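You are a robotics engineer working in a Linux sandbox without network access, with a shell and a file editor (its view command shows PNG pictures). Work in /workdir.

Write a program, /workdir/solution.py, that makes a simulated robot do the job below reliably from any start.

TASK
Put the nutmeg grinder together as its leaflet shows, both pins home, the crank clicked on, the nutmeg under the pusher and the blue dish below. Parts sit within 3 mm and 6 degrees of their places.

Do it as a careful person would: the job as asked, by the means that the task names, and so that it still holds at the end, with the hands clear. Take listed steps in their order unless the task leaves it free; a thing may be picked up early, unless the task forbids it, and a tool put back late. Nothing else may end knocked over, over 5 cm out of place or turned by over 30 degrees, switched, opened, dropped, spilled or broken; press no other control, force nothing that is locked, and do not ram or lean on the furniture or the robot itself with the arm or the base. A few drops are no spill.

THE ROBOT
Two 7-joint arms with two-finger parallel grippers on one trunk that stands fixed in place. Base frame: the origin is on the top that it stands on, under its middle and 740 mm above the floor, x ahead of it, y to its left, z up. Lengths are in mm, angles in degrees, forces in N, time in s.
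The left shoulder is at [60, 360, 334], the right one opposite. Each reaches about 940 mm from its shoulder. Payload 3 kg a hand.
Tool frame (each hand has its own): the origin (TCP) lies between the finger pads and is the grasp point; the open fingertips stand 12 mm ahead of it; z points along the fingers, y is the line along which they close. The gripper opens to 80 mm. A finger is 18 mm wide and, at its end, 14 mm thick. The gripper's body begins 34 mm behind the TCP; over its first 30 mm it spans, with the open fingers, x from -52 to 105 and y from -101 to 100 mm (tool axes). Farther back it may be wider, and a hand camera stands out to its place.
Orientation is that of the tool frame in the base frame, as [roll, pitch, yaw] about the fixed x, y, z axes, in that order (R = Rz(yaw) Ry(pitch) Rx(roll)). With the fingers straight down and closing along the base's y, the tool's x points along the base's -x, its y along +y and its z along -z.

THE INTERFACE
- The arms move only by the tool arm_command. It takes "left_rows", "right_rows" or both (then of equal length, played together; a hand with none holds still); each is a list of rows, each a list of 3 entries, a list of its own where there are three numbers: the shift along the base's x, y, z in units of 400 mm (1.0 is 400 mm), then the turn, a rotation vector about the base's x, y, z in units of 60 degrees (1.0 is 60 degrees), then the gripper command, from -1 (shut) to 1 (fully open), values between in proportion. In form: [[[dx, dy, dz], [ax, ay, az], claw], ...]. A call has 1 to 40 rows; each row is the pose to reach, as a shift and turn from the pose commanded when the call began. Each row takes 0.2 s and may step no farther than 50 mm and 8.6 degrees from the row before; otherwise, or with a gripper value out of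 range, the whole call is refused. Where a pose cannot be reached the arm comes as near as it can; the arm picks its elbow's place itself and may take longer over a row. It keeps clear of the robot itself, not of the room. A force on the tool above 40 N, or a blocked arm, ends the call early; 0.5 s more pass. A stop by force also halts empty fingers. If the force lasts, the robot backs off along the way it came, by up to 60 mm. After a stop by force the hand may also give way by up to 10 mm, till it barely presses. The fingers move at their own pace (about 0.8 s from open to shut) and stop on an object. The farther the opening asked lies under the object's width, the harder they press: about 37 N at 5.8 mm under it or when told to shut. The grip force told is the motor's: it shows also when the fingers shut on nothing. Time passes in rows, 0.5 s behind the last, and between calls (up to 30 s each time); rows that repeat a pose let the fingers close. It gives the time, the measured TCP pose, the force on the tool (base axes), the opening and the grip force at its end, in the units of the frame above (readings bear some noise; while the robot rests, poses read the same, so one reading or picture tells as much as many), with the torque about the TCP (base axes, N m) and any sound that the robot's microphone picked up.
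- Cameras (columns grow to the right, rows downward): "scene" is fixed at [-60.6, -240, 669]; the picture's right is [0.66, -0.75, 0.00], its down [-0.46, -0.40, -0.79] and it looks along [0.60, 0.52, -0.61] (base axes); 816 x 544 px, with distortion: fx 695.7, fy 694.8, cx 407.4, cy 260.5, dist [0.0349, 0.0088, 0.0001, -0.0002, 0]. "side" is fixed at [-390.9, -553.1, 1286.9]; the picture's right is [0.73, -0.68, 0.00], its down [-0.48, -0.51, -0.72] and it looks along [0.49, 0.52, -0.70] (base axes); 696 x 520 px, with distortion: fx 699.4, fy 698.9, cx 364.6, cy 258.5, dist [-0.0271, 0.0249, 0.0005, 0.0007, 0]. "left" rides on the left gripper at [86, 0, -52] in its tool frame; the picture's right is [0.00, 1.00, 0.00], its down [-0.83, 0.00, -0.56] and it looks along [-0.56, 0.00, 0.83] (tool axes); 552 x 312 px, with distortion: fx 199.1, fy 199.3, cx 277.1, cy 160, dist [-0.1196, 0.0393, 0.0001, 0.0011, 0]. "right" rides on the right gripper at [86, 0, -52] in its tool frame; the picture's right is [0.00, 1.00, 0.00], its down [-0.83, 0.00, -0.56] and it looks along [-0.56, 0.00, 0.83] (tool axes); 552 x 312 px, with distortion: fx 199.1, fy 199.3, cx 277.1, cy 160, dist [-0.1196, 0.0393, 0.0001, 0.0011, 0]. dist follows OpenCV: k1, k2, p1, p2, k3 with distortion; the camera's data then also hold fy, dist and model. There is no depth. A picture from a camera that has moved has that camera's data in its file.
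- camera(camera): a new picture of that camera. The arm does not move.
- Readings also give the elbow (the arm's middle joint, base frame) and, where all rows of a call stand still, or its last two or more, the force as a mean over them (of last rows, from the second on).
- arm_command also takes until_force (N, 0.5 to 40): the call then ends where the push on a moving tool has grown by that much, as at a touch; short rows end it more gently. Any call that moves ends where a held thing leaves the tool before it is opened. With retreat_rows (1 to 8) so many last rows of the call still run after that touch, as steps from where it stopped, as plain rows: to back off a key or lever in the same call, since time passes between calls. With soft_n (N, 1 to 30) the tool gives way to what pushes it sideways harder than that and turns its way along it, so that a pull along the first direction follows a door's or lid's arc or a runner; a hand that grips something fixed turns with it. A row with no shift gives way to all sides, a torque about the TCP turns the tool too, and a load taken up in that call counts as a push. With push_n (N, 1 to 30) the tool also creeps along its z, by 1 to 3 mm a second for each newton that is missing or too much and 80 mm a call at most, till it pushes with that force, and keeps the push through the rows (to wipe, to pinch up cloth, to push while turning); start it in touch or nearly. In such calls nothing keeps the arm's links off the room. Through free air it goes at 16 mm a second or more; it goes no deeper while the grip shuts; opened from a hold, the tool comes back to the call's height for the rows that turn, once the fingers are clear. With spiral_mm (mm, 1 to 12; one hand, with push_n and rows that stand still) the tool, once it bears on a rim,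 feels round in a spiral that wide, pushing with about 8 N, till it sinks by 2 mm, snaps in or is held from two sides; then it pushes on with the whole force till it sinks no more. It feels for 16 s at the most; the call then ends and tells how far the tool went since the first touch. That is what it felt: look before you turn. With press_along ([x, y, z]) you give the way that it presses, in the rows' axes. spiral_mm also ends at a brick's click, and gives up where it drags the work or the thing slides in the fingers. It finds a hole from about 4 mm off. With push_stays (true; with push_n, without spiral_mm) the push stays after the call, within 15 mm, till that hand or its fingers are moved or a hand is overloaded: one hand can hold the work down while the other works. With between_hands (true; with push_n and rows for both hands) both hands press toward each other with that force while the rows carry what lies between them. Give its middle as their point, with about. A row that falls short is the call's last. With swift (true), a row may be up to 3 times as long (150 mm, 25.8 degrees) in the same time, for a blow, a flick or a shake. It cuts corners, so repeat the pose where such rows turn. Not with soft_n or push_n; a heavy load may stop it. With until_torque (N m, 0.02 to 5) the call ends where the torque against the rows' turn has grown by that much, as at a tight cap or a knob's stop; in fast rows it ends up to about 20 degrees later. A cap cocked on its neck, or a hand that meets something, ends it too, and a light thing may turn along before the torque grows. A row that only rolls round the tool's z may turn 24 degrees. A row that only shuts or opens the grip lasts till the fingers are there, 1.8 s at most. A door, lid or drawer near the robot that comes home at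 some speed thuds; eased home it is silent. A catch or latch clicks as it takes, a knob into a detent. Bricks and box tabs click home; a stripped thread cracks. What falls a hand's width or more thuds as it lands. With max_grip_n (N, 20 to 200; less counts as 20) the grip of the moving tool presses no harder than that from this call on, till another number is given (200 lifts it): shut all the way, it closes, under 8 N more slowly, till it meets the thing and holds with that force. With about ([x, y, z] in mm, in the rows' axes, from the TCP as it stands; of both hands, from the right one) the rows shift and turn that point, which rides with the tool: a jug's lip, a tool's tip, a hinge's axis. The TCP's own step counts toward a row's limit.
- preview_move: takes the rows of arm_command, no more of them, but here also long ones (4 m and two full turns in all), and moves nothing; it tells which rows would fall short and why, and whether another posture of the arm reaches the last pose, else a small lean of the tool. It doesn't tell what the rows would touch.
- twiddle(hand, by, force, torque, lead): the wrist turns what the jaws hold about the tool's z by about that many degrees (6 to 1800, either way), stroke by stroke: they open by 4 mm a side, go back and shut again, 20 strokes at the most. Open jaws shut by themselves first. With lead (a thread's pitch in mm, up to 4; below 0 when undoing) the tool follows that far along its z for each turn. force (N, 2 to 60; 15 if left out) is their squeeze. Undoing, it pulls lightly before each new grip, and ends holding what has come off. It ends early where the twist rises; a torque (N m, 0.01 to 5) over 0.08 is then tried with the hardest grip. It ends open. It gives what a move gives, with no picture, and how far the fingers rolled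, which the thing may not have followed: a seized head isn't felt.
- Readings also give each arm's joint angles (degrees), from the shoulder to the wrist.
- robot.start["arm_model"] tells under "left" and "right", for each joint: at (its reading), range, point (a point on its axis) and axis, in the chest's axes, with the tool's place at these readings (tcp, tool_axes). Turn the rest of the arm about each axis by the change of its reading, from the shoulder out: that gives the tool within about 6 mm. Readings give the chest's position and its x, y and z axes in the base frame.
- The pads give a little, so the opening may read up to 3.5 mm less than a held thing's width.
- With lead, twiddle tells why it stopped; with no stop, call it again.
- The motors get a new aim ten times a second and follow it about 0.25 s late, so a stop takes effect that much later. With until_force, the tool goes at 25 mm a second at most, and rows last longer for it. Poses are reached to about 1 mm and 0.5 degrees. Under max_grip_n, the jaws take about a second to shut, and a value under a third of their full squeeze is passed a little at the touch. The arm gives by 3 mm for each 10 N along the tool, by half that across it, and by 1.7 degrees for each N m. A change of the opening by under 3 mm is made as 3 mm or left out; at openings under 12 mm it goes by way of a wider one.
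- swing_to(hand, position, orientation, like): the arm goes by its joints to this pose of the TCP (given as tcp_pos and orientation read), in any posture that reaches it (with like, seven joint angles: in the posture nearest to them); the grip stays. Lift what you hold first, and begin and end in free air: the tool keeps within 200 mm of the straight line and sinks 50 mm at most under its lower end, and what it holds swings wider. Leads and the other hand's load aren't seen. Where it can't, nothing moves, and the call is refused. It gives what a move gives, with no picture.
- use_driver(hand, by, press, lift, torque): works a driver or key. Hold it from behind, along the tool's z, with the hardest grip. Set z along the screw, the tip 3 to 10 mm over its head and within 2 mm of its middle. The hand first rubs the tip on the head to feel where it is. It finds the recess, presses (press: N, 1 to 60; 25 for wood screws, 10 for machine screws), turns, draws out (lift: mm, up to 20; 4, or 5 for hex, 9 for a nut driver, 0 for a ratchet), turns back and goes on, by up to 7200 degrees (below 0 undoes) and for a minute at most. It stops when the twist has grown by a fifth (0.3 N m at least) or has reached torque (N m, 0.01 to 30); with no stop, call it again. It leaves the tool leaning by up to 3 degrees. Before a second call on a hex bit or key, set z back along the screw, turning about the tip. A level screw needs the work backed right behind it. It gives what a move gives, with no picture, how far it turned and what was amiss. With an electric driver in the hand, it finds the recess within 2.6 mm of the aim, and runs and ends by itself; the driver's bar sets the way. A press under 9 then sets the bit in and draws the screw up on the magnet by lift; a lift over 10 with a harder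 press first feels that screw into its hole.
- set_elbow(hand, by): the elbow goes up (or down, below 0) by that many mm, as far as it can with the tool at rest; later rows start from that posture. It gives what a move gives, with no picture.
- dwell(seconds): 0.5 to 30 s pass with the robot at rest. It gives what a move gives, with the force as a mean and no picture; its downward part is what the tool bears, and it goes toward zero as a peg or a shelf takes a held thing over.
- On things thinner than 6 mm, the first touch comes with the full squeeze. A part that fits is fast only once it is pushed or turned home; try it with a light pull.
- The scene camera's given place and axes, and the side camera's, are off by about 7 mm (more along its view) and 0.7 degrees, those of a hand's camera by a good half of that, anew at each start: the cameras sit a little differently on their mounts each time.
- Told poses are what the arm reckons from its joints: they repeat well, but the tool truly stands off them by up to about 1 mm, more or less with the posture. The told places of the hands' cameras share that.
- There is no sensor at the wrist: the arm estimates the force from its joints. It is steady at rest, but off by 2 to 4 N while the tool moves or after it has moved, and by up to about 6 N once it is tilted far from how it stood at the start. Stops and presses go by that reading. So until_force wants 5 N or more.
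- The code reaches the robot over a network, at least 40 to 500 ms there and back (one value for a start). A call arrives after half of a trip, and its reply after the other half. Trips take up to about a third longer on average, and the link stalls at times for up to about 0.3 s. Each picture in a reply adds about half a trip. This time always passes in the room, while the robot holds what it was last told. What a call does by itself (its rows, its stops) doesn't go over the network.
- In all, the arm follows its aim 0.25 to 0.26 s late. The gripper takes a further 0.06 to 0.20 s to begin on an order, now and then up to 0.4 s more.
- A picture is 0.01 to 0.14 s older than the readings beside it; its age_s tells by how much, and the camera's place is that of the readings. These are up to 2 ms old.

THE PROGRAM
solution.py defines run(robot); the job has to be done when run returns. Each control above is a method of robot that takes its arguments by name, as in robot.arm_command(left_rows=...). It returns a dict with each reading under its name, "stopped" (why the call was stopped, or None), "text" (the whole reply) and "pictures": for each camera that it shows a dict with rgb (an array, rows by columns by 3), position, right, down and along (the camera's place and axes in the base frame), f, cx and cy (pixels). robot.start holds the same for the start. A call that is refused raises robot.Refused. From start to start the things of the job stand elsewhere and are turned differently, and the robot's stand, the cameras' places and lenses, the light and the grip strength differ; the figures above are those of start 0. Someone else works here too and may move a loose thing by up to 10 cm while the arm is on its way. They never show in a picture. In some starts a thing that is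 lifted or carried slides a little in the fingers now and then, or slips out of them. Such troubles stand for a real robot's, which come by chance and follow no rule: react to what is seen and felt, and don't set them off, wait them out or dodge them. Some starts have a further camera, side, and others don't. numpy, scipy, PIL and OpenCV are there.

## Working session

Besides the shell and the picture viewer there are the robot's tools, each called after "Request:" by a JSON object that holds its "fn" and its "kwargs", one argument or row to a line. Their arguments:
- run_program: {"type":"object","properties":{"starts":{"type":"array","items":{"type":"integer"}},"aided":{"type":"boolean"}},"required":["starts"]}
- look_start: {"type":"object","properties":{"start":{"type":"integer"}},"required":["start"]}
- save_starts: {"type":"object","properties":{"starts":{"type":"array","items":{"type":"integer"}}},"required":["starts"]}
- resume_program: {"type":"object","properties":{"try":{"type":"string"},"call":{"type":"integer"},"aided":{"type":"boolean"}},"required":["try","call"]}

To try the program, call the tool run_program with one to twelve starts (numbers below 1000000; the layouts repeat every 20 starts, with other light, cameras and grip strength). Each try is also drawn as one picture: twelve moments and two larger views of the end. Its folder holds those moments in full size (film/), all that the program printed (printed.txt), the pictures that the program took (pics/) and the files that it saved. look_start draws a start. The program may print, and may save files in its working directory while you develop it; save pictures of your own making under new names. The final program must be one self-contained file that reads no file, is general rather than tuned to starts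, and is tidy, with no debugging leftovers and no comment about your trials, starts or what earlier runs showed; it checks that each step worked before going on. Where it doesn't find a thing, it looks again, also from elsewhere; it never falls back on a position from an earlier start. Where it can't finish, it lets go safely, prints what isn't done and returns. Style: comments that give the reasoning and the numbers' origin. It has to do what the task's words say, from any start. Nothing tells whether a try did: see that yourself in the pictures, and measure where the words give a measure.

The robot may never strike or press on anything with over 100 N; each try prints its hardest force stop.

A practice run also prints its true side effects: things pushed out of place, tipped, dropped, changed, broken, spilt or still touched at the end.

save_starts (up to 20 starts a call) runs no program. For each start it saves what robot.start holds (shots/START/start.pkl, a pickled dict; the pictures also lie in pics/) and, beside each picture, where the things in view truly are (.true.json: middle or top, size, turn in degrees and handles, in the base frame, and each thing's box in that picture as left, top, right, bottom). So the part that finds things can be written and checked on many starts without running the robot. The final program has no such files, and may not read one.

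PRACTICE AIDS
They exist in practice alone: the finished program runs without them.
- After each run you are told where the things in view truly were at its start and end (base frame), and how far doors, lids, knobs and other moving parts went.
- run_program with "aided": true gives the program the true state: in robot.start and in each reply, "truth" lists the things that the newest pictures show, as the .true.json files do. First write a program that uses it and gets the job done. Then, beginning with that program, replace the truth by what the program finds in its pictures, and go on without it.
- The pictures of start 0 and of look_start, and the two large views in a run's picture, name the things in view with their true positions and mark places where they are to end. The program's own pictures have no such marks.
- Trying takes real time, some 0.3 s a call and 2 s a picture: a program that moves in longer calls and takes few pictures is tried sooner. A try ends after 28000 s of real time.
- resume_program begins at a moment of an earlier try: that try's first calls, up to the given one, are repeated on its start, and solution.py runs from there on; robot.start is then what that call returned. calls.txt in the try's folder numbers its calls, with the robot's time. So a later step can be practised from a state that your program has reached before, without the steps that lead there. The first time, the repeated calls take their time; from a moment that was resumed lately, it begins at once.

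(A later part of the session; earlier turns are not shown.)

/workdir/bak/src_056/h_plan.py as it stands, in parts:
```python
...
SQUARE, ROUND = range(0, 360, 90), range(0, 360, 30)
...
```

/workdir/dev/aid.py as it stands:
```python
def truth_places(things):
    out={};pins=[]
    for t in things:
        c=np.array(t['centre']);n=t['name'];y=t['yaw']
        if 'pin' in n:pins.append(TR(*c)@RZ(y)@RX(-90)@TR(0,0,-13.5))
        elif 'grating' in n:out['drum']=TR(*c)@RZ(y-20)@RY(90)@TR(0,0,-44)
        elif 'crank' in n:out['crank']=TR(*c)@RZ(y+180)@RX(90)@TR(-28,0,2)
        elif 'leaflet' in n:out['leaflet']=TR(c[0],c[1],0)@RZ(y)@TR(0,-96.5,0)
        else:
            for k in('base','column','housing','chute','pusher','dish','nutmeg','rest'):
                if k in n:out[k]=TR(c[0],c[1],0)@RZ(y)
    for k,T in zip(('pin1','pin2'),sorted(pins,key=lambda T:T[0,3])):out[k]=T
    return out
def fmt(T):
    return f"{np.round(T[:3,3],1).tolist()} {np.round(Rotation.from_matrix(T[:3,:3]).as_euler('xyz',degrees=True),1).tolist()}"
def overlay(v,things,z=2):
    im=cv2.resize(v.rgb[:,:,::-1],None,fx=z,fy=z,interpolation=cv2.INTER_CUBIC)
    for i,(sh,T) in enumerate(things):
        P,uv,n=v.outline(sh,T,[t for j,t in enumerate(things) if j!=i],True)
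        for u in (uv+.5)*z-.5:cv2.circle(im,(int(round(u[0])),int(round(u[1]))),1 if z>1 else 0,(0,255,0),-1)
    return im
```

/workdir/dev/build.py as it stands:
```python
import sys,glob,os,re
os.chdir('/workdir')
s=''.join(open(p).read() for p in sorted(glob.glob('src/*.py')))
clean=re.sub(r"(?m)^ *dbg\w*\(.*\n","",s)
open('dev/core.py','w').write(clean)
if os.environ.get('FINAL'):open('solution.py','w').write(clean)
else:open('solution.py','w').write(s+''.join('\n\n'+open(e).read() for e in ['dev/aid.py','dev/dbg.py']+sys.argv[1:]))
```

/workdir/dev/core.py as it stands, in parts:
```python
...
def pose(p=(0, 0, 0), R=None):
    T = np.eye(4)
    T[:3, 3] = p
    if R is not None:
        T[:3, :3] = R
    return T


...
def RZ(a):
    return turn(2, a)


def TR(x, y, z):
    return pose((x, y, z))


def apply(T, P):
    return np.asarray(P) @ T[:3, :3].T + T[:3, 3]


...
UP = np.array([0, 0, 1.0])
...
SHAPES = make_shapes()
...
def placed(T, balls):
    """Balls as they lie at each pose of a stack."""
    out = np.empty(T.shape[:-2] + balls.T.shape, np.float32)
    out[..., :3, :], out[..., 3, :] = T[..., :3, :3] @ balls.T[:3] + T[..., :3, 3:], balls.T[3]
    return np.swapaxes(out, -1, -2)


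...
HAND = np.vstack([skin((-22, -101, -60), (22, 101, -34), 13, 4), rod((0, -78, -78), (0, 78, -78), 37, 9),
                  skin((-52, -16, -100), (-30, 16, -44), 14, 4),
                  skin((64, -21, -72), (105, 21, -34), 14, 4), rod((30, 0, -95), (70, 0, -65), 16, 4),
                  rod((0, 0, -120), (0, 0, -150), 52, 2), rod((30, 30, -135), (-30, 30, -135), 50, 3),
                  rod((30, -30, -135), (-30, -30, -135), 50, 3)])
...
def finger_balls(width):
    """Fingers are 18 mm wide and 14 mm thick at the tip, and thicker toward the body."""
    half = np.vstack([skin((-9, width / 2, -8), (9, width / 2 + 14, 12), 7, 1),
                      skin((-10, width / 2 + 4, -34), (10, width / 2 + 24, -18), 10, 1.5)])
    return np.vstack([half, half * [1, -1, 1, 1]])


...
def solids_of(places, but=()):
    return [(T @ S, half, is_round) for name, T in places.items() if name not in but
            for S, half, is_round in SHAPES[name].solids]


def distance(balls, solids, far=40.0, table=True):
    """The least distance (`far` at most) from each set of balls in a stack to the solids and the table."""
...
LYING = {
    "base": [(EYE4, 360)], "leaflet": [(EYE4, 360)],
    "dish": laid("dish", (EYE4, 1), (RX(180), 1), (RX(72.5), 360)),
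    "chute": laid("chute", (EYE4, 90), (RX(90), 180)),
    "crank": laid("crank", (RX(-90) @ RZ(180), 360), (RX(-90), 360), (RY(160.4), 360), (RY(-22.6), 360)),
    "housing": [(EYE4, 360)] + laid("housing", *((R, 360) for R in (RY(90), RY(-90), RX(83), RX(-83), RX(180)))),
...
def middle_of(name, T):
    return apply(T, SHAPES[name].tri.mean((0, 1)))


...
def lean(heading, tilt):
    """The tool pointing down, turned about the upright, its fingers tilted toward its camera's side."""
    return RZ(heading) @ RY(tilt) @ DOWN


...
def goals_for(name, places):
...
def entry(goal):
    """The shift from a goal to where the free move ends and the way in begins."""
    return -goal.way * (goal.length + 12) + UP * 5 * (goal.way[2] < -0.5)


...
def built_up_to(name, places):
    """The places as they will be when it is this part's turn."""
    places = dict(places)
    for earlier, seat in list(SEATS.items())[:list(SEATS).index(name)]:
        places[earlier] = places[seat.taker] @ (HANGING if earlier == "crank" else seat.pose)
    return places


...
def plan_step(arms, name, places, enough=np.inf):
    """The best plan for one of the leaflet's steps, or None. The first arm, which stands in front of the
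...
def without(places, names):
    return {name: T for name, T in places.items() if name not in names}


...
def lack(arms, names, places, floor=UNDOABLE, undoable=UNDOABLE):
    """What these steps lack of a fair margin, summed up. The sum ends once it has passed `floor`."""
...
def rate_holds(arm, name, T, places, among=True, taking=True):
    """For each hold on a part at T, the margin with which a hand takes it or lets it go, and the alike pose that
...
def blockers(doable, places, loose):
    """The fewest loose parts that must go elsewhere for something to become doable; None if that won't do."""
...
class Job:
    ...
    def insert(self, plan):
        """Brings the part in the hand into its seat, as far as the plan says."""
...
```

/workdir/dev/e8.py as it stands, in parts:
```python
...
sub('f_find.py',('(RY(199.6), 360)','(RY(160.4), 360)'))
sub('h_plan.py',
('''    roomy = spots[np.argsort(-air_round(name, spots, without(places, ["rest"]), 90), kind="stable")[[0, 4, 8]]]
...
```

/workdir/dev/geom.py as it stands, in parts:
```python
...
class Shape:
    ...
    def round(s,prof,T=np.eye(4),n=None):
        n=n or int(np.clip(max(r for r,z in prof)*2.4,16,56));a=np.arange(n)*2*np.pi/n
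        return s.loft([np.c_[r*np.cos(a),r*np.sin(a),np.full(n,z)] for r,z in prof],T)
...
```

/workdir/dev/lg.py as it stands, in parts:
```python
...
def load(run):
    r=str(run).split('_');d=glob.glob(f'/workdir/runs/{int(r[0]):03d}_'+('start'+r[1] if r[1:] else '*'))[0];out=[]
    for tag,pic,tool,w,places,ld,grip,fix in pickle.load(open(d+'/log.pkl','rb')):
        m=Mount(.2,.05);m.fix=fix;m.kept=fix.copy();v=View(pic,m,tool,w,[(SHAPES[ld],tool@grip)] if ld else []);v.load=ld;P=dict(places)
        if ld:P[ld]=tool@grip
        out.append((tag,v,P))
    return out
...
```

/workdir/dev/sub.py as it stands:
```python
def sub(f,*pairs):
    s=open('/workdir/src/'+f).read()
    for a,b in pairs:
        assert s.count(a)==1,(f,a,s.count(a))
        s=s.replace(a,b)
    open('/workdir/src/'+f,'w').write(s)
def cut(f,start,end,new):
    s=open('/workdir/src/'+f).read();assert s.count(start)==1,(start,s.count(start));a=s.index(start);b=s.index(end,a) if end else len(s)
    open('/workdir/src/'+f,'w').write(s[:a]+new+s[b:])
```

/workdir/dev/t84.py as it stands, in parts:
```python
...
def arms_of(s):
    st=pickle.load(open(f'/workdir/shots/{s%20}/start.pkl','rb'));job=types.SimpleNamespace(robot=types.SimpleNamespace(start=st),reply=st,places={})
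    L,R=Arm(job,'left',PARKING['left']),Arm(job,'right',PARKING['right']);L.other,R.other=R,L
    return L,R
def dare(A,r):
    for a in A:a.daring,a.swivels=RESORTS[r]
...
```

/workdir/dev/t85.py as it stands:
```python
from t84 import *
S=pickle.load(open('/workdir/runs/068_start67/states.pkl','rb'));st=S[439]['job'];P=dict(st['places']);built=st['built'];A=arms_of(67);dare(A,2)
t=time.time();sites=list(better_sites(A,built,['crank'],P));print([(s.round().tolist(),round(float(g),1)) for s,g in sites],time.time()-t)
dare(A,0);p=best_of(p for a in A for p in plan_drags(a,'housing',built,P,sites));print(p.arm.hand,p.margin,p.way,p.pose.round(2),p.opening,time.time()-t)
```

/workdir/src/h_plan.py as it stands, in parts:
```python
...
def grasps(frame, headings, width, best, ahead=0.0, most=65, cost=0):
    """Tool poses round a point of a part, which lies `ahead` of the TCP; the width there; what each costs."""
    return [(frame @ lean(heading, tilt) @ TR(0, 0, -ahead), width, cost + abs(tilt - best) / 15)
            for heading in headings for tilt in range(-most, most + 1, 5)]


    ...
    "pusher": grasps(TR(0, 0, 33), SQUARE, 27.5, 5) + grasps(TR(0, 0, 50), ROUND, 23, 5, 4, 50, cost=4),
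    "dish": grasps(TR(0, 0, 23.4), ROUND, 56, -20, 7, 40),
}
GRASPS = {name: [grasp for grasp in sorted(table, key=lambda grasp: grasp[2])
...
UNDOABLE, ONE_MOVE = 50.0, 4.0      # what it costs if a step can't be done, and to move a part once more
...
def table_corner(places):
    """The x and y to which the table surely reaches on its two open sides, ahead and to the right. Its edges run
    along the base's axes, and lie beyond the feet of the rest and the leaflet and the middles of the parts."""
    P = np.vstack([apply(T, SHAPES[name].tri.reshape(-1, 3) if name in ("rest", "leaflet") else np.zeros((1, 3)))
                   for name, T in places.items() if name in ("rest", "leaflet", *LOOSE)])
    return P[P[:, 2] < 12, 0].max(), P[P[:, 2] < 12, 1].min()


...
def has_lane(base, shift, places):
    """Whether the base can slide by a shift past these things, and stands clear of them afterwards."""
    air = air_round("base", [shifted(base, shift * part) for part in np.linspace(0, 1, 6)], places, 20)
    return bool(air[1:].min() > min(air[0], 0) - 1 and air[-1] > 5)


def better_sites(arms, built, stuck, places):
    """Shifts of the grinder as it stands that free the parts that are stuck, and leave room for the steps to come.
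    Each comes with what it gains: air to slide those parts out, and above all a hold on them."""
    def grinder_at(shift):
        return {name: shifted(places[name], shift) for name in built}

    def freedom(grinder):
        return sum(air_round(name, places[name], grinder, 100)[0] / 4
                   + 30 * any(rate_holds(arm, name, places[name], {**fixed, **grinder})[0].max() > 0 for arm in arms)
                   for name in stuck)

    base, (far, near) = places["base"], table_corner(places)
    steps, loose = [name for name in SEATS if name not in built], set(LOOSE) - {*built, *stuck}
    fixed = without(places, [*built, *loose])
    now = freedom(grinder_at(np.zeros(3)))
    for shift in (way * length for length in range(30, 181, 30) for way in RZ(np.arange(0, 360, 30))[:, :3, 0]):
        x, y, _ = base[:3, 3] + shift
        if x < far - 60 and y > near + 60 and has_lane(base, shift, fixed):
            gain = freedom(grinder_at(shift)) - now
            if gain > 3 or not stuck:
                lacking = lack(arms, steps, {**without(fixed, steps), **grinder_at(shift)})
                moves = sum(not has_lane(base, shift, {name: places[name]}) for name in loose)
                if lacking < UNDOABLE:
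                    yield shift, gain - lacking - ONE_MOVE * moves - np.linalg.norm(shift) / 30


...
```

```bash
cd /workdir; grep "^take\|^drag\|^nudge\|TROUBLE\|^done\|barred\|no way\|  #\|stop:" runs/071_start67/dbg.txt | head -60 | cut -c1-190; grep -A14 -m1 "^take crank" runs/071_start67/dbg.txt | cut -c1-150
```

```text
nudge crank None
drag housing 18 ('left', np.float64(8.0), '[391.2, 382.3, 157.8] [-179.6, -10.4, 170.1]', array([150.,   0.,   0.]))
   # 441 left hand would fall short: row 6, 7 (row 6: the arm would meet the robot's body; short by 2.0 mm and 10.0 degrees; another posture of the arm reaches the last pose)
take dish left 8.0 0 [654.6, 346.3, 30.0] [180.0, 20.0, 120.0] -> [266.0, 131.6, 30.0] [-180.0, 20.0, -90.0]
TROUBLE crank the grinder stood in the way 483
take crank left 2.4 0 [394.5, 452.1, 22.4] [-172.0, 15.2, -67.4] -> [364.6, 373.9, 22.7] [180.0, 20.0, -60.0]
TROUBLE crank the crank is not where it was set down 524
take crank right 8.0 0 [304.0, 375.2, 17.5] [180.0, 0.0, -60.3] -> [467.4, 340.4, 109.7] [-160.4, 0.4, -9.9]
TROUBLE crank the crank has slid in the fingers 574
take crank right 8.0 0 [303.0, 374.5, 17.5] [180.0, 0.0, -59.9] -> [467.3, 340.5, 109.7] [-160.4, 0.4, -9.9]
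   # 656 heard: snap
done crank [-0.1  0.9  1.5] 1088.3
take chute left 8.0 0 [495.6, 246.8, 32.0] [-180.0, -25.0, 84.8] -> [538.5, 382.9, 185.0] [-179.9, -24.6, 81.3]
   stop: arm_command stopped in row 6 (left hand): the held thing left the tool; the commanded pose is now the measured one
TROUBLE chute the chute slipped out of the fingers 706
take pusher left 8.0 0 [545.3, 279.6, 33.0] [-180.0, -20.0, 141.7] -> [455.0, 250.0, 33.0] [180.0, -20.0, 45.0]
take chute right 2.4 0 [486.9, 293.5, 17.9] [-180.0, 10.0, -95.6] -> [551.7, 244.2, 17.9] [180.0, 10.0, -60.0]
   # 790 left hand would fall short: row 4, 5, 6, 7 (row 4: joint 2, 7 at its end (1 is at the shoulder); short by 35.0 mm and 110.0 degrees; another posture of the arm reaches the last pose
   # 791 left hand would fall short: row 7 (row 7: joint 5, 6 at its end (1 is at the shoulder); short by 18.0 mm and 77.0 degrees; another posture of the arm reaches the last pose)
take chute left 1.3 0 [552.1, 244.5, 17.9] [180.0, 25.0, -60.6] -> [596.0, 242.0, 32.0] [180.0, -65.0, 90.0]
take chute left 8.0 0 [596.4, 241.7, 32.0] [-180.0, -5.0, -90.4] -> [538.6, 382.7, 185.0] [179.6, -4.9, -8.8]
done chute [1.4 0.3 0.8] 1354.5
   # 865 left hand would fall short: row 5, 6, 7 (row 5: joint 2, 7 at its end (1 is at the shoulder); short by 1.0 mm and 98.0 degrees; another posture of the arm reaches the last pose)
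take nutmeg left 3.2 48 [330.5, 276.9, 16.9] [-180.0, 10.0, -60.0] -> [538.2, 381.4, 211.7] [-179.8, 10.1, -98.3]
done nutmeg [1.  1.2 1.1] 1414.3
   # 909 left hand would fall short: row 7 (row 7: joint 2, 7 at its end (1 is at the shoulder); short by 2.0 mm and 24.0 degrees; another posture of the arm reaches the last pose)
take pusher left 7.1 11 [454.1, 250.4, 33.0] [-180.0, -5.0, 134.2] -> [540.4, 382.7, 212.0] [179.0, -5.5, -98.5]
done pusher [-1.1  2.1  1.1] 1457.6
drag housing 19 ('left', np.float64(0.3), '[538.9, 382.9, 158.0] [-179.5, -65.1, 170.6]', array([-26.,  15.,   0.]))
TROUBLE dish the grinder stood in the way 962
drag housing 23 ('left', np.float64(0.3), '[509.7, 399.0, 158.0] [-179.5, -65.1, 171.4]', array([30.,  0.,  0.]))
TROUBLE dish the grinder stood in the way 995
drag housing 20 ('left', np.float64(0.3), '[536.8, 399.3, 158.0] [-179.5, -65.1, 171.6]', array([-30.,   0.,   0.]))
TROUBLE dish the grinder stood in the way 1030
drag housing 25 ('left', np.float64(0.3), '[498.9, 401.3, 158.0] [-179.5, -65.1, 171.8]', array([30.,  0.,  0.]))
TROUBLE dish the grinder stood in the way 1073
drag housing 22 ('left', np.float64(0.3), '[525.0, 401.9, 158.0] [-179.5, -65.1, 172.0]', array([-30.,   0.,   0.]))
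TROUBLE dish the grinder stood in the way 1103
drag housing 27 ('left', np.float64(0.3), '[484.5, 402.3, 158.0] [-179.5, -65.1, 172.2]', array([30.,  0.,  0.]))
TROUBLE dish the grinder stood in the way 1143
drag housing 24 ('left', np.float64(0.3), '[510.7, 402.7, 158.0] [-179.5, -65.1, 172.2]', array([30.,  0.,  0.]))
TROUBLE dish the grinder stood in the way 1174
drag housing 20 ('left', np.float64(0.3), '[538.7, 403.1, 158.0] [-179.5, -65.1, 172.7]', array([-30.,   0.,   0.]))
TROUBLE dish the grinder stood in the way 1206
drag housing 25 ('left', np.float64(0.3), '[499.5, 405.6, 158.0] [-179.5, -65.1, 173.1]', array([30.,  0.,  0.]))
TROUBLE dish the grinder stood in the way 1244
drag housing 21 ('left', np.float64(0.3), '[526.4, 406.2, 158.0] [-179.5, -65.1, 172.9]', array([-30.,   0.,   0.]))
TROUBLE dish the grinder stood in the way 1276
drag housing 20 ('left', np.float64(0.3), '[490.3, 409.4, 158.0] [-179.5, -65.1, 173.2]', array([-26., -15.,   0.]))
TROUBLE dish the grinder stood in the way 1314
drag housing 29 ('left', np.float64(0.3), '[460.4, 393.8, 158.0] [-179.5, -65.1, 173.3]', array([30.,  0.,  0.]))
TROUBLE dish the grinder stood in the way 1346
take crank left 2.4 0 [394.5, 452.1, 22.4] [-172.0, 15.2, -67.4] -> [364.6, 373.9, 22.7] [180.0, 20.0, -60.0]
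  [look 10 call 507 t 803]
  before [-0.   0.1 -0.  -0.  -0.   0.4] 0.41 149
   stop 12.3 [-1.5 -1.3  1.3]
  grip 27.0 [-1.9 -3.1 -0.2] [   2.9   18.9  -22.2  154.3  -83.     8.8 -183.6]
  [look 11 call 516 t 813]
  load crank [-0.1 -0.1 -0.2  0.   0.1 -0.1] 0.32 121 27.0
  [look 12 call 518 t 814]
  stayed 0.89 87 
  load crank [-0.2 -0.  -0.3  0.1  0.1 -0.1] 0.34 119 27.0
  down [355.4, 389.6, 20.7] [-109.8, 0.1, -149.9] [-1.4 -3.   1.2]
  [look 13 call 524 t 826]
  stands [ 7.  -3.9 -0.  -0.   0.  -0.5] 0.22
TROUBLE crank the crank is not where it was set down 524
  [look 14 call 530 t 840]
```

```bash
cd /workdir/dev; export OMP_NUM_THREADS=1 OPENBLAS_NUM_THREADS=1; python3 build.py >/dev/null 2>&1 || (cd ..; python3 dev/build.py); cat > t86.py <<'E'
from t84 import *
S=pickle.load(open('/workdir/runs/071_start67/states.pkl','rb'));A=arms_of(67)
for c in (945,1340):
    st=S[c]['job'];P=dict(st['places']);built=st['built']
    print(c,built[-1],st['lost'],[len(a['barred']) for a in S[c]['arms']],P['dish'].round(2)[:3],P['base'][:3,3].round())
    for r in range(3):
        dare(A,r);pl=lambda P:plan_step(A,'dish',P)
        p=pl(P);q=pl(without(P,['dish']))
        print(r,p and p.margin,q and q.margin,blockers(pl,P,['dish']),[round(rate_holds(a,'dish',P['dish'],P)[0].max(),1) for a in A],lack(A,['dish'],P))
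        for a,b in zip(A,S[c]['arms']):a.barred=b['barred']
        p=pl(P);print('  barred',p and p.margin)
        for a in A:a.barred=[]
E
python3 t86.py
```

```text
945 pusher set() [0, 0] [[  0.    -1.    -0.   265.34]
 [  1.     0.    -0.   132.71]
 [  0.    -0.     1.     0.  ]] [570. 376.  -0.]
0 None None None [np.float64(8.0), np.float64(8.0)] 0.0
  barred None
1 None None None [np.float64(8.0), np.float64(8.0)] 0.0
  barred None
2 None None None [np.float64(8.0), np.float64(8.0)] 0.0
  barred None
1340 pusher set() [0, 0] [[  0.    -1.    -0.   265.26]
 [  1.     0.     0.   132.82]
 [ -0.    -0.     1.     0.  ]] [492. 389.  -0.]
0 None None None [np.float64(8.0), np.float64(8.0)] 0.0
  barred None
1 None None None [np.float64(8.0), np.float64(8.0)] 0.0
  barred None
2 None None None [np.float64(8.0), np.float64(8.0)] 0.0
  barred None
```

```bash
cd /workdir/dev; export OMP_NUM_THREADS=1 OPENBLAS_NUM_THREADS=1; cat > t86.py <<'E'
from t84 import *
S=pickle.load(open('/workdir/runs/071_start67/states.pkl','rb'));A=arms_of(67)
for c in (945,):
    st=S[c]['job'];P=dict(st['places']);built=st['built'];N=built_up_to('dish',P);dare(A,0)
    for n in built[1:]:
        p=plan_step(A,'dish',{**N,n:P[n]})
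        print(n,(apply(inv(P['base']),middle_of(n,P[n]))-apply(inv(P['base']),middle_of(n,N[n]))).round(1),p and round(p.margin,1))
    p=plan_step(A,'dish',N);print(p.margin,(inv(P['base'])@p.goal.pose@p.grasp).round(2))
E
python3 t86.py; grep -n "drum" ../runs/071_start67/dbg.txt | head -20 | cut -c1-150
```

```text
column [ 0.3 -0.5  0.1] 1.5
pin1 [-0.1 -0.9 -0.1] 1.5
housing [ 2.3  1.1 -0.5] 1.5
pin2 [ 3.   0.4 -0.5] 1.5
drum [ 3.3  1.1 -0.6] None
crank [ 2.2 -0.6 -1.3] 1.5
chute [2.4 2.  1. ] 1.5
nutmeg [2.  2.8 2. ] 1.5
pusher [ 2.8  0.6 -0. ] 1.5
1.4666452407836914 [[ 0.87 -0.   -0.5  35.5 ]
 [-0.   -1.    0.   -0.  ]
 [-0.5  -0.   -0.87 41.46]
 [ 0.    0.    0.    1.  ]]
```

```bash
cd /workdir/dev; export OMP_NUM_THREADS=1 OPENBLAS_NUM_THREADS=1; grep -h "^take dish" ../runs/06[238]_*/dbg.txt | awk '{printf "%s ",$4}'; echo; cat > t86.py <<'E'
from t84 import *
S=pickle.load(open('/workdir/runs/071_start67/states.pkl','rb'));A=arms_of(67);L=A[0]
st=S[945]['job'];P=dict(st['places']);N=built_up_to('dish',P);dare(A,0)
g=goals_for('dish',P)[0];print(entry(g))
for h,sg in ((0,1),(180,-1),(30,1),(90,1)):
  for tilt in range(20,66,5):
    G=TR(0,0,23.4)@lean(h,sg*tilt*(1 if h in(0,30,90) else 1))@TR(0,0,-7)
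    for G in (G,TR(0,0,23.4)@lean(h,-sg*tilt)@TR(0,0,-7)):
        T=g.pose@G
        if T[:3,2]@P['base'][:3,0]>0.01:continue
        o={}
        for n in ('base','housing','drum','leaflet'):
            sol=solids_of({n:P[n]});st3=np.array([T,pose(entry(g))@T])
            o[n]=(distance(placed(st3,HAND),sol,20,False).round(1).tolist(),distance(placed(st3,finger_balls(66.)),sol,20,False).min().round(1).item())
        if h in(0,180):print(h,tilt,'own',distance(placed(G[None],HAND),SHAPES['dish'].solids,table=False).round(1),'table',distance(placed((LYING['dish'][0][0]@G)[None],HAND),[]).round(1),o)
E
python3 t86.py
```

```text
1.6 2.4 1.8 1.5 2.3 2.3 1.4 2.4 2.4 0.3 0.3 2.0 1.7 1.7 2.4 1.6 0.1 0.1 1.7 1.5 1.5 1.5 0.3 0.9 2.4 2.2 0.4 1.0 1.8 0.4 1.6 1.3 0.3 1.6 1.1 8.0 1.1 1.2 0.4 1.2 0.0 
[-2.03424918e-07  1.95457102e-07  2.10000000e+01]
0 20 own [27.1] table [40.] {'base': ([20.0, 20.0], 10.6), 'housing': ([-20.8, -25.0], 20.0), 'drum': ([-35.4, -20.2], 20.0), 'leaflet': ([20.0, 20.0], 20.0)}
0 25 own [24.8] table [40.] {'base': ([20.0, 20.0], 10.1), 'housing': ([-24.3, -22.7], 20.0), 'drum': ([-27.3, -20.9], 20.0), 'leaflet': ([20.0, 20.0], 20.0)}
0 30 own [22.6] table [37.6] {'base': ([20.0, 20.0], 9.6), 'housing': ([-26.0, -20.8], 20.0), 'drum': ([-20.4, -18.6], 20.0), 'leaflet': ([20.0, 20.0], 20.0)}
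0 35 own [20.5] table [31.4] {'base': ([20.0, 20.0], 9.1), 'housing': ([-24.8, -18.8], 20.0), 'drum': ([-20.2, -15.5], 20.0), 'leaflet': ([20.0, 20.0], 20.0)}
0 40 own [18.6] table [25.] {'base': ([20.0, 20.0], 8.8), 'housing': ([-19.4, -13.7], 20.0), 'drum': ([-21.1, -12.6], 20.0), 'leaflet': ([20.0, 20.0], 20.0)}
0 45 own [16.9] table [18.7] {'base': ([20.0, 20.0], 8.5), 'housing': ([-10.6, -8.3], 20.0), 'drum': ([-17.8, -8.4], 20.0), 'leaflet': ([20.0, 20.0], 20.0)}
0 50 own [15.7] table [12.3] {'base': ([20.0, 20.0], 8.3), 'housing': ([-1.6, 0.7], 20.0), 'drum': ([-9.7, -1.0], 20.0), 'leaflet': ([20.0, 20.0], 20.0)}
0 55 own [14.3] table [6.1] {'base': ([20.0, 20.0], 8.2), 'housing': ([8.0, 10.2], 20.0), 'drum': ([-5.8, 2.1], 20.0), 'leaflet': ([20.0, 20.0], 20.0)}
0 60 own [12.6] table [-0.1] {'base': ([17.1, 20.0], 8.1), 'housing': ([17.6, 20.0], 20.0), 'drum': ([0.5, 9.2], 20.0), 'leaflet': ([20.0, 20.0], 20.0)}
0 65 own [11.4] table [-6.2] {'base': ([13.1, 20.0], 8.1), 'housing': ([20.0, 20.0], 20.0), 'drum': ([10.3, 17.4], 20.0), 'leaflet': ([20.0, 20.0], 20.0)}
180 20 own [27.1] table [22.] {'base': ([20.0, 20.0], 10.6), 'housing': ([3.3, 3.1], 20.0), 'drum': ([-8.9, -13.7], 20.0), 'leaflet': ([20.0, 20.0], 20.0)}
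180 25 own [24.8] table [12.2] {'base': ([20.0, 20.0], 10.1), 'housing': ([9.0, 9.0], 20.0), 'drum': ([-6.4, -8.0], 20.0), 'leaflet': ([20.0, 20.0], 20.0)}
180 30 own [22.6] table [2.4] {'base': ([20.0, 20.0], 9.6), 'housing': ([15.0, 15.0], 20.0), 'drum': ([-1.8, -2.0], 20.0), 'leaflet': ([20.0, 20.0], 20.0)}
180 35 own [20.5] table [-7.2] {'base': ([20.0, 20.0], 9.1), 'housing': ([20.0, 20.0], 20.0), 'drum': ([4.4, 4.2], 20.0), 'leaflet': ([20.0, 20.0], 20.0)}
180 40 own [18.6] table [-16.7] {'base': ([20.0, 20.0], 8.8), 'housing': ([20.0, 20.0], 20.0), 'drum': ([10.7, 10.5], 20.0), 'leaflet': ([20.0, 20.0], 20.0)}
180 45 own [16.9] table [-25.9] {'base': ([20.0, 20.0], 8.5), 'housing': ([20.0, 20.0], 20.0), 'drum': ([17.0, 16.8], 20.0), 'leaflet': ([20.0, 20.0], 20.0)}
180 50 own [15.7] table [-34.7] {'base': ([20.0, 20.0], 8.3), 'housing': ([20.0, 20.0], 20.0), 'drum': ([20.0, 20.0], 20.0), 'leaflet': ([20.0, 20.0], 20.0)}
180 55 own [14.3] table [-43.1] {'base': ([20.0, 20.0], 8.2), 'housing': ([20.0, 20.0], 20.0), 'drum': ([20.0, 20.0], 20.0), 'leaflet': ([20.0, 20.0], 20.0)}
180 60 own [12.6] table [-51.] {'base': ([17.1, 20.0], 8.1), 'housing': ([20.0, 20.0], 20.0), 'drum': ([20.0, 20.0], 20.0), 'leaflet': ([20.0, 20.0], 20.0)}
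180 65 own [11.4] table [-58.4] {'base': ([13.1, 17.2], 8.1), 'housing': ([20.0, 20.0], 20.0), 'drum': ([20.0, 20.0], 20.0), 'leaflet': ([20.0, 20.0], 20.0)}
```

```bash
cd /workdir; export OMP_NUM_THREADS=1 OPENBLAS_NUM_THREADS=1; python3 - <<'E'
import sys
sys.path.insert(0,'/workdir/dev')
from sub import *
sub('h_plan.py',("""    "dish": grasps(TR(0, 0, 23.4), ROUND, 56, -20, 7, 40),
""","""    # Only near -31 degrees does the hand's camera clear the table and its body the drum, so steps are finer there.
    "dish": (grasps(TR(0, 0, 23.4), ROUND, 56, -20, 7, 40)
             + [(TR(0, 0, 23.4) @ lean(a, tilt) @ TR(0, 0, -7), 56, 0.8) for a in ROUND for tilt in (-31, -32)]),
"""),("""    base, (far, near) = places["base"], table_corner(places)
    steps, loose""","""    def lacking(grinder):
        return lack(arms, steps, {**without(fixed, steps), **grinder})

    base, (far, near) = places["base"], table_corner(places)
    steps, loose"""),("""    now = freedom(grinder_at(np.zeros(3)))
""","""    now, hopeless = freedom(grinder_at(0 * UP)), lacking(grinder_at(0 * UP)) >= UNDOABLE
"""),("""            if gain > 3 or not stuck:
                lacking = lack(arms, steps, {**without(fixed, steps), **grinder_at(shift)})
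                moves = sum(not has_lane(base, shift, {name: places[name]}) for name in loose)
                if lacking < UNDOABLE:
                    yield shift, gain - lacking - ONE_MOVE * moves - np.linalg.norm(shift) / 30
""","""            cost = lacking(grinder_at(shift)) if gain > 3 or hopeless else UNDOABLE
            if cost < UNDOABLE:
                moves = sum(not has_lane(base, shift, {name: places[name]}) for name in loose)
                yield shift, gain - cost - ONE_MOVE * moves - np.linalg.norm(shift) / 30
"""))
E
python3 dev/build.py; python3 dev/lint.py; cd dev; cat > t86.py <<'E'
from t84 import *
S=pickle.load(open('/workdir/runs/071_start67/states.pkl','rb'));A=arms_of(67)
for c in (945,1340):
    st=S[c]['job'];P=dict(st['places']);built=st['built']
    for r in range(2):
        dare(A,r);p=plan_step(A,'dish',P);print(r,p and (p.margin,np.degrees(np.arccos(-p.grasp[2,2]))))
    print(list(better_sites(A,built,(),P)))
E
python3 t86.py; python3 t85.py | tail -5 | head -1; cd ..; cat > dev/flip.py <<'E'
_fe=Job.find_everything
def _fe2(self):
    _fe(self)
    k=int(self.places["base"][0,3])%2
    self.places["column"]=self.places["column"]@RZ(90)
    self.places["housing"]=self.places["housing"]@TR(-4,0,0)@RZ(180)
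Job.find_everything=_fe2
E
python3 dev/build.py dev/flip.py
```

```text
unused def run
undefined set()
2587 lines; >120: 0 >130: 0
0 None
1 (np.float64(1.0560920715332032), np.float64(31.000000000000007))
[]
0 None
1 (np.float64(1.0560501098632813), np.float64(31.000000000000007))
[]
[([-15.0, -26.0, 0.0], 4.2), ([-0.0, -30.0, 0.0], 5.6), ([15.0, -26.0, 0.0], 4.1), ([-52.0, -30.0, 0.0], 1.7), ([-30.0, -52.0, 0.0], 4.9), ([-0.0, -60.0, 0.0], 3.9), ([30.0, -52.0, 0.0], 1.3), ([52.0, -30.0, 0.0], 1.9), ([90.0, 0.0, 0.0], 5.6), ([-45.0, -78.0, 0.0], 10.6), ([-0.0, -90.0, 0.0], 14.2), ([45.0, -78.0, 0.0], 7.3), ([78.0, -45.0, 0.0], 6.8), ([120.0, 0.0, 0.0], 11.8), ([104.0, -60.0, 0.0], 38.3), ([150.0, 0.0, 0.0], 44.0), ([130.0, -75.0, 0.0], 36.0), ([156.0, -90.0, 0.0], 35.0)] 20.76720380783081
```

Request:
{"fn": "run_program", "kwargs": {
  "starts": [5,8,12,17],
  "aided": true
}}

```text
start 5: the program ran to its end; ended at 1322 s after 927 calls; force stops 0; side effects: none; picture: runs/072_start5/film.png
truly, at the start (base frame, mm): iron grinder base middle [465.0, 355.0, 20.0], turned 2.0 degrees; square column middle [209.0, 343.0, 40.0], turned 177.0 degrees; lock pin middle [382.0, 156.0, 19.0], turned -2.0 degrees; grinder housing middle [313.0, 404.0, 47.0], turned -64.0 degrees; lock pin middle [432.0, 155.0, 19.0], turned -2.0 degrees; grating drum middle [507.0, 167.0, 39.0], turned -161.0 degrees; feed chute middle [325.0, 322.0, 21.0], turned 75.0 degrees; round nutmeg middle [532.0, 270.0, 11.0], turned 108.0 degrees; wooden pusher middle [588.0, 416.0, 30.0], turned -3.0 degrees; blue catch dish middle [625.0, 311.0, 12.0], turned -129.0 degrees; red grinder crank middle [246.0, 227.0, 14.0], turned -91.0 degrees; grinder leaflet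 middle [398.0, 576.0, 133.0], turned 2.0 degrees; drum rest middle [447.0, 169.0, 11.0], turned -2.0 degrees
truly, at the end (base frame, mm): iron grinder base middle [465.0, 355.0, 20.0], turned 2.0 degrees; square column middle [431.0, 353.0, 56.0], turned -178.0 degrees; lock pin middle [432.0, 344.0, 29.0], turned 3.0 degrees; grinder housing middle [430.0, 352.0, 119.0], turned 2.0 degrees; lock pin middle [432.0, 344.0, 83.0], turned 2.0 degrees; grating drum middle [429.0, 352.0, 124.0], turned 92.0 degrees; feed chute middle [432.0, 353.0, 175.0], turned -88.0 degrees; round nutmeg middle [433.0, 357.0, 157.0], turned 50.0 degrees; wooden pusher middle [432.0, 352.0, 197.0], turned 2.0 degrees; blue catch dish middle [498.0, 356.0, 23.0], turned -97.0 degrees; red grinder crank middle [378.0, 350.0, 96.0], turned -9.0 degrees
column: not where it was: housing
column: it sits 0.3 mm short, 1.4 mm aside and 90.7 degrees askew
housing: it sits -0.1 mm short, 2.1 mm aside and 179.3 degrees askew
pusher: the pusher has slid in the fingers

start 8: the program ran to its end; ended at 1271 s after 821 calls; force stops 0; side effects: none; picture: runs/072_start8/film.png
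truly, at the start (base frame, mm): iron grinder base middle [445.0, 473.0, 20.0], turned -7.0 degrees; square column middle [187.0, 469.0, 40.0], turned -9.0 degrees; lock pin middle [431.0, 242.0, 19.0], turned 1.0 degrees; grinder housing middle [282.0, 468.0, 47.0], turned 119.0 degrees; lock pin middle [481.0, 243.0, 19.0], turned 1.0 degrees; grating drum middle [556.0, 258.0, 39.0], turned -159.0 degrees; feed chute middle [578.0, 431.0, 21.0], turned -79.0 degrees; round nutmeg middle [339.0, 247.0, 11.0], turned 112.0 degrees; wooden pusher middle [600.0, 515.0, 30.0], turned -53.0 degrees; blue catch dish middle [705.0, 342.0, 12.0], turned -61.0 degrees; red grinder crank middle [231.0, 331.0, 14.0], turned -57.0 degrees; grinder leaflet middle [426.0, 673.0, 133.0], turned -3.0 degrees; drum rest middle [496.0, 257.0, 11.0], turned 1.0 degrees
truly, at the end (base frame, mm): iron grinder base middle [445.0, 473.0, 20.0], turned -7.0 degrees; square column middle [411.0, 477.0, 56.0], turned 173.0 degrees; lock pin middle [410.0, 468.0, 29.0], turned -7.0 degrees; grinder housing middle [409.0, 478.0, 119.0], turned -5.0 degrees; lock pin middle [410.0, 469.0, 83.0], turned -6.0 degrees; grating drum middle [409.0, 478.0, 124.0], turned 85.0 degrees; feed chute middle [412.0, 478.0, 175.0], turned -95.0 degrees; round nutmeg middle [414.0, 481.0, 157.0], turned -104.0 degrees; wooden pusher middle [412.0, 477.0, 198.0], turned 175.0 degrees; blue catch dish middle [477.0, 468.0, 23.0], turned 172.0 degrees; red grinder crank middle [358.0, 483.0, 96.0], turned -87.0 degrees
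column: it sits 0.4 mm short, 1.5 mm aside and 89.2 degrees askew
housing: it sits -0.9 mm short, 2.0 mm aside and 178.9 degrees askew

start 12: the program ran to its end; ended at 1931 s after 1461 calls; force stops 0; side effects: none; picture: runs/072_start12/film.png
truly, at the start (base frame, mm): iron grinder base middle [445.0, 381.0, 20.0], turned -1.0 degrees; square column middle [573.0, 344.0, 40.0], turned 108.0 degrees; lock pin middle [418.0, 217.0, 19.0], turned 0.0 degrees; grinder housing middle [217.0, 466.0, 47.0], turned 111.0 degrees; lock pin middle [468.0, 217.0, 19.0], turned 0.0 degrees; grating drum middle [543.0, 232.0, 39.0], turned -160.0 degrees; feed chute middle [591.0, 408.0, 21.0], turned 160.0 degrees; round nutmeg middle [579.0, 146.0, 11.0], turned 105.0 degrees; wooden pusher middle [680.0, 349.0, 30.0], turned 17.0 degrees; blue catch dish middle [673.0, 196.0, 12.0], turned 54.0 degrees; red grinder crank middle [267.0, 264.0, 14.0], turned -125.0 degrees; grinder leaflet middle [410.0, 627.0, 133.0], turned -1.0 degrees; drum rest middle [483.0, 232.0, 11.0], turned 0.0 degrees
truly, at the end (base frame, mm): iron grinder base middle [445.0, 381.0, 20.0], turned -1.0 degrees; square column middle [411.0, 381.0, 56.0], turned -1.0 degrees; lock pin middle [412.0, 373.0, 83.0], turned -1.0 degrees; grinder housing middle [410.0, 381.0, 119.0], turned -1.0 degrees; lock pin middle [411.0, 372.0, 29.0], turned -1.0 degrees; grating drum middle [410.0, 381.0, 124.0], turned 89.0 degrees; feed chute middle [412.0, 381.0, 175.0], turned 88.0 degrees; round nutmeg middle [414.0, 385.0, 157.0], turned 107.0 degrees; wooden pusher middle [413.0, 381.0, 197.0], turned -2.0 degrees; blue catch dish middle [478.0, 380.0, 23.0],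 turned 52.0 degrees; red grinder crank middle [358.0, 383.0, 96.0], turned -49.0 degrees
column: it sits 0.4 mm short, 0.7 mm aside and 90.3 degrees askew
housing: it sits -0.4 mm short, 2.4 mm aside and 180.0 degrees askew
housing: it sits -0.5 mm short, 2.3 mm aside and 179.9 degrees askew
housing: it sits -0.6 mm short, 2.1 mm aside and 180.0 degrees askew
housing: it sits -0.4 mm short, 2.5 mm aside and 179.8 degrees askew
housing: the housing does not go in
housing: it sits -0.7 mm short, 1.9 mm aside and 179.9 degrees askew
housing: it sits -0.5 mm short, 2.1 mm aside and 179.7 degrees askew
housing: it sits -0.5 mm short, 2.4 mm aside and 179.7 degrees askew

start 17: the program ran to its end; ended at 1176 s after 809 calls; force stops 0; side effects: none; picture: runs/072_start17/film.png
truly, at the start (base frame, mm): iron grinder base middle [435.0, 277.0, 20.0], turned -177.0 degrees; square column middle [181.0, 174.0, 40.0], turned -84.0 degrees; lock pin middle [432.0, 116.0, 19.0], turned 0.0 degrees; grinder housing middle [261.0, 324.0, 47.0], turned 165.0 degrees; lock pin middle [482.0, 116.0, 19.0], turned 0.0 degrees; grating drum middle [557.0, 131.0, 39.0], turned -160.0 degrees; feed chute middle [583.0, 226.0, 21.0], turned 178.0 degrees; round nutmeg middle [586.0, 299.0, 11.0], turned 39.0 degrees; wooden pusher middle [634.0, 359.0, 30.0], turned 47.0 degrees; blue catch dish middle [710.0, 179.0, 12.0], turned 138.0 degrees; red grinder crank middle [250.0, 177.0, 14.0], turned -80.0 degrees; grinder leaflet middle [379.0, 529.0, 133.0], turned 1.0 degrees; drum rest middle [497.0, 131.0, 11.0], turned 0.0 degrees
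truly, at the end (base frame, mm): iron grinder base middle [436.0, 277.0, 20.0], turned 0.0 degrees; square column middle [402.0, 277.0, 56.0], turned -1.0 degrees; lock pin middle [401.0, 267.0, 29.0], turned 0.0 degrees; grinder housing middle [400.0, 276.0, 119.0], turned -1.0 degrees; lock pin middle [402.0, 267.0, 83.0], turned 0.0 degrees; grating drum middle [400.0, 276.0, 124.0], turned 89.0 degrees; feed chute middle [402.0, 276.0, 175.0], turned 179.0 degrees; round nutmeg middle [402.0, 272.0, 157.0], turned 37.0 degrees; wooden pusher middle [402.0, 276.0, 197.0], turned -1.0 degrees; blue catch dish middle [469.0, 276.0, 23.0], turned 19.0 degrees; red grinder crank middle [349.0, 277.0, 97.0], turned -49.0 degrees
column: it sits 0.9 mm short, 0.3 mm aside and 90.9 degrees askew
housing: it sits 0.3 mm short, 2.3 mm aside and 179.7 degrees askew
```

```bash
cd /workdir; grep "facing\|^take housing\|locate\|refound\|askew" runs/072_start12/dbg.txt | cut -c1-260; cat runs/072_start12/printed.txt | head -40
```

```text
  facing column 1 [-0.121, 0.0]
TROUBLE column it sits 0.4 mm short, 0.7 mm aside and 90.3 degrees askew 92
  facing column 1 [0.29, 0.0]
take housing left 2.1 0 [216.8, 468.4, 79.0] [180.0, -35.0, -159.1] -> [410.2, 381.5, 151.7] [179.8, -34.6, -91.4]
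  facing housing 1 [0.478, 0.465, 0.579, 0.437]
TROUBLE housing it sits -0.4 mm short, 2.4 mm aside and 180.0 degrees askew 325
take housing left 8.0 0 [410.5, 382.7, 158.3] [-179.9, -9.7, 178.0] -> [531.0, 473.0, 86.0] [180.0, -10.0, 180.0]
take housing left 8.0 0 [533.0, 474.2, 79.0] [-180.0, -10.0, 89.9] -> [409.5, 382.2, 151.7] [179.9, -9.6, -91.4]
  facing housing 1 [0.539, 0.502, 0.546, 0.465]
TROUBLE housing it sits -0.5 mm short, 2.3 mm aside and 179.9 degrees askew 409
take housing left 8.0 0 [411.4, 381.9, 158.2] [-179.9, -10.0, 178.2] -> [531.0, 472.0, 86.0] [180.0, -10.0, -90.0]
take housing left 8.0 0 [531.6, 472.0, 86.0] [-180.0, -10.0, 89.9] -> [411.4, 381.9, 158.7] [179.7, -10.3, 178.7]
  facing housing 1 [0.476, 0.448, 0.567, 0.429]
TROUBLE housing it sits -0.6 mm short, 2.1 mm aside and 180.0 degrees askew 491
take housing left 8.0 0 [412.1, 382.5, 158.2] [179.9, -10.5, 178.0] -> [531.0, 473.0, 86.0] [180.0, -10.0, 180.0]
take housing left 8.0 0 [534.6, 473.8, 79.0] [-180.0, -10.0, 90.3] -> [409.2, 382.6, 151.7] [179.9, -9.8, -91.5]
  facing housing 1 [0.55, 0.496, 0.554, 0.466]
TROUBLE housing it sits -0.4 mm short, 2.5 mm aside and 179.8 degrees askew 573
take housing left 8.0 0 [413.1, 382.2, 151.3] [-180.0, -10.0, -91.5] -> [529.0, 472.0, 79.0] [180.0, -10.0, 90.0]
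take housing left 8.0 0 [528.0, 472.6, 79.0] [180.0, -10.0, -90.0] -> [409.1, 382.2, 151.7] [179.8, -9.7, -91.3]
take housing left 8.0 0 [523.8, 473.8, 79.0] [180.0, -10.0, -90.0] -> [409.3, 382.5, 151.7] [179.8, -9.7, -91.4]
  facing housing 1 [0.488, 0.458, 0.593, 0.439]
TROUBLE housing it sits -0.7 mm short, 1.9 mm aside and 179.9 degrees askew 811
take housing left 8.0 0 [413.0, 381.4, 151.0] [180.0, -10.1, -91.1] -> [531.0, 469.0, 79.0] [180.0, -10.0, 180.0]
take housing left 8.0 0 [532.1, 472.0, 86.0] [180.0, -10.0, -89.9] -> [411.0, 382.0, 158.7] [179.7, -10.1, 178.8]
  facing housing 1 [0.532, 0.472, 0.534, 0.445]
TROUBLE housing it sits -0.5 mm short, 2.1 mm aside and 179.7 degrees askew 896
take housing left 8.0 0 [411.4, 382.0, 158.2] [179.9, -10.6, 178.6] -> [531.0, 472.0, 86.0] [180.0, -10.0, -90.0]
take housing left 8.0 0 [532.0, 472.2, 86.0] [-180.0, -10.0, 89.6] -> [411.0, 382.4, 158.7] [180.0, -10.0, 178.6]
  facing housing 1 [0.469, 0.448, 0.561, 0.434]
TROUBLE housing it sits -0.5 mm short, 2.4 mm aside and 179.7 degrees askew 982
take housing left 8.0 0 [412.1, 382.6, 158.2] [179.9, -10.5, 177.9] -> [531.0, 473.0, 86.0] [180.0, -10.0, -135.0]
take housing left 8.0 0 [533.6, 474.7, 79.0] [180.0, -10.0, 135.1] -> [408.6, 382.3, 151.7] [-179.9, -10.1, -91.3]
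  facing housing 1 [0.549, 0.483, 0.544, 0.453]
column: it sits 0.4 mm short, 0.7 mm aside and 90.3 degrees askew
housing: it sits -0.4 mm short, 2.4 mm aside and 180.0 degrees askew
housing: it sits -0.5 mm short, 2.3 mm aside and 179.9 degrees askew
housing: it sits -0.6 mm short, 2.1 mm aside and 180.0 degrees askew
housing: it sits -0.4 mm short, 2.5 mm aside and 179.8 degrees askew
housing: the housing does not go in
housing: it sits -0.7 mm short, 1.9 mm aside and 179.9 degrees askew
housing: it sits -0.5 mm short, 2.1 mm aside and 179.7 degrees askew
housing: it sits -0.5 mm short, 2.4 mm aside and 179.7 degrees askew
```

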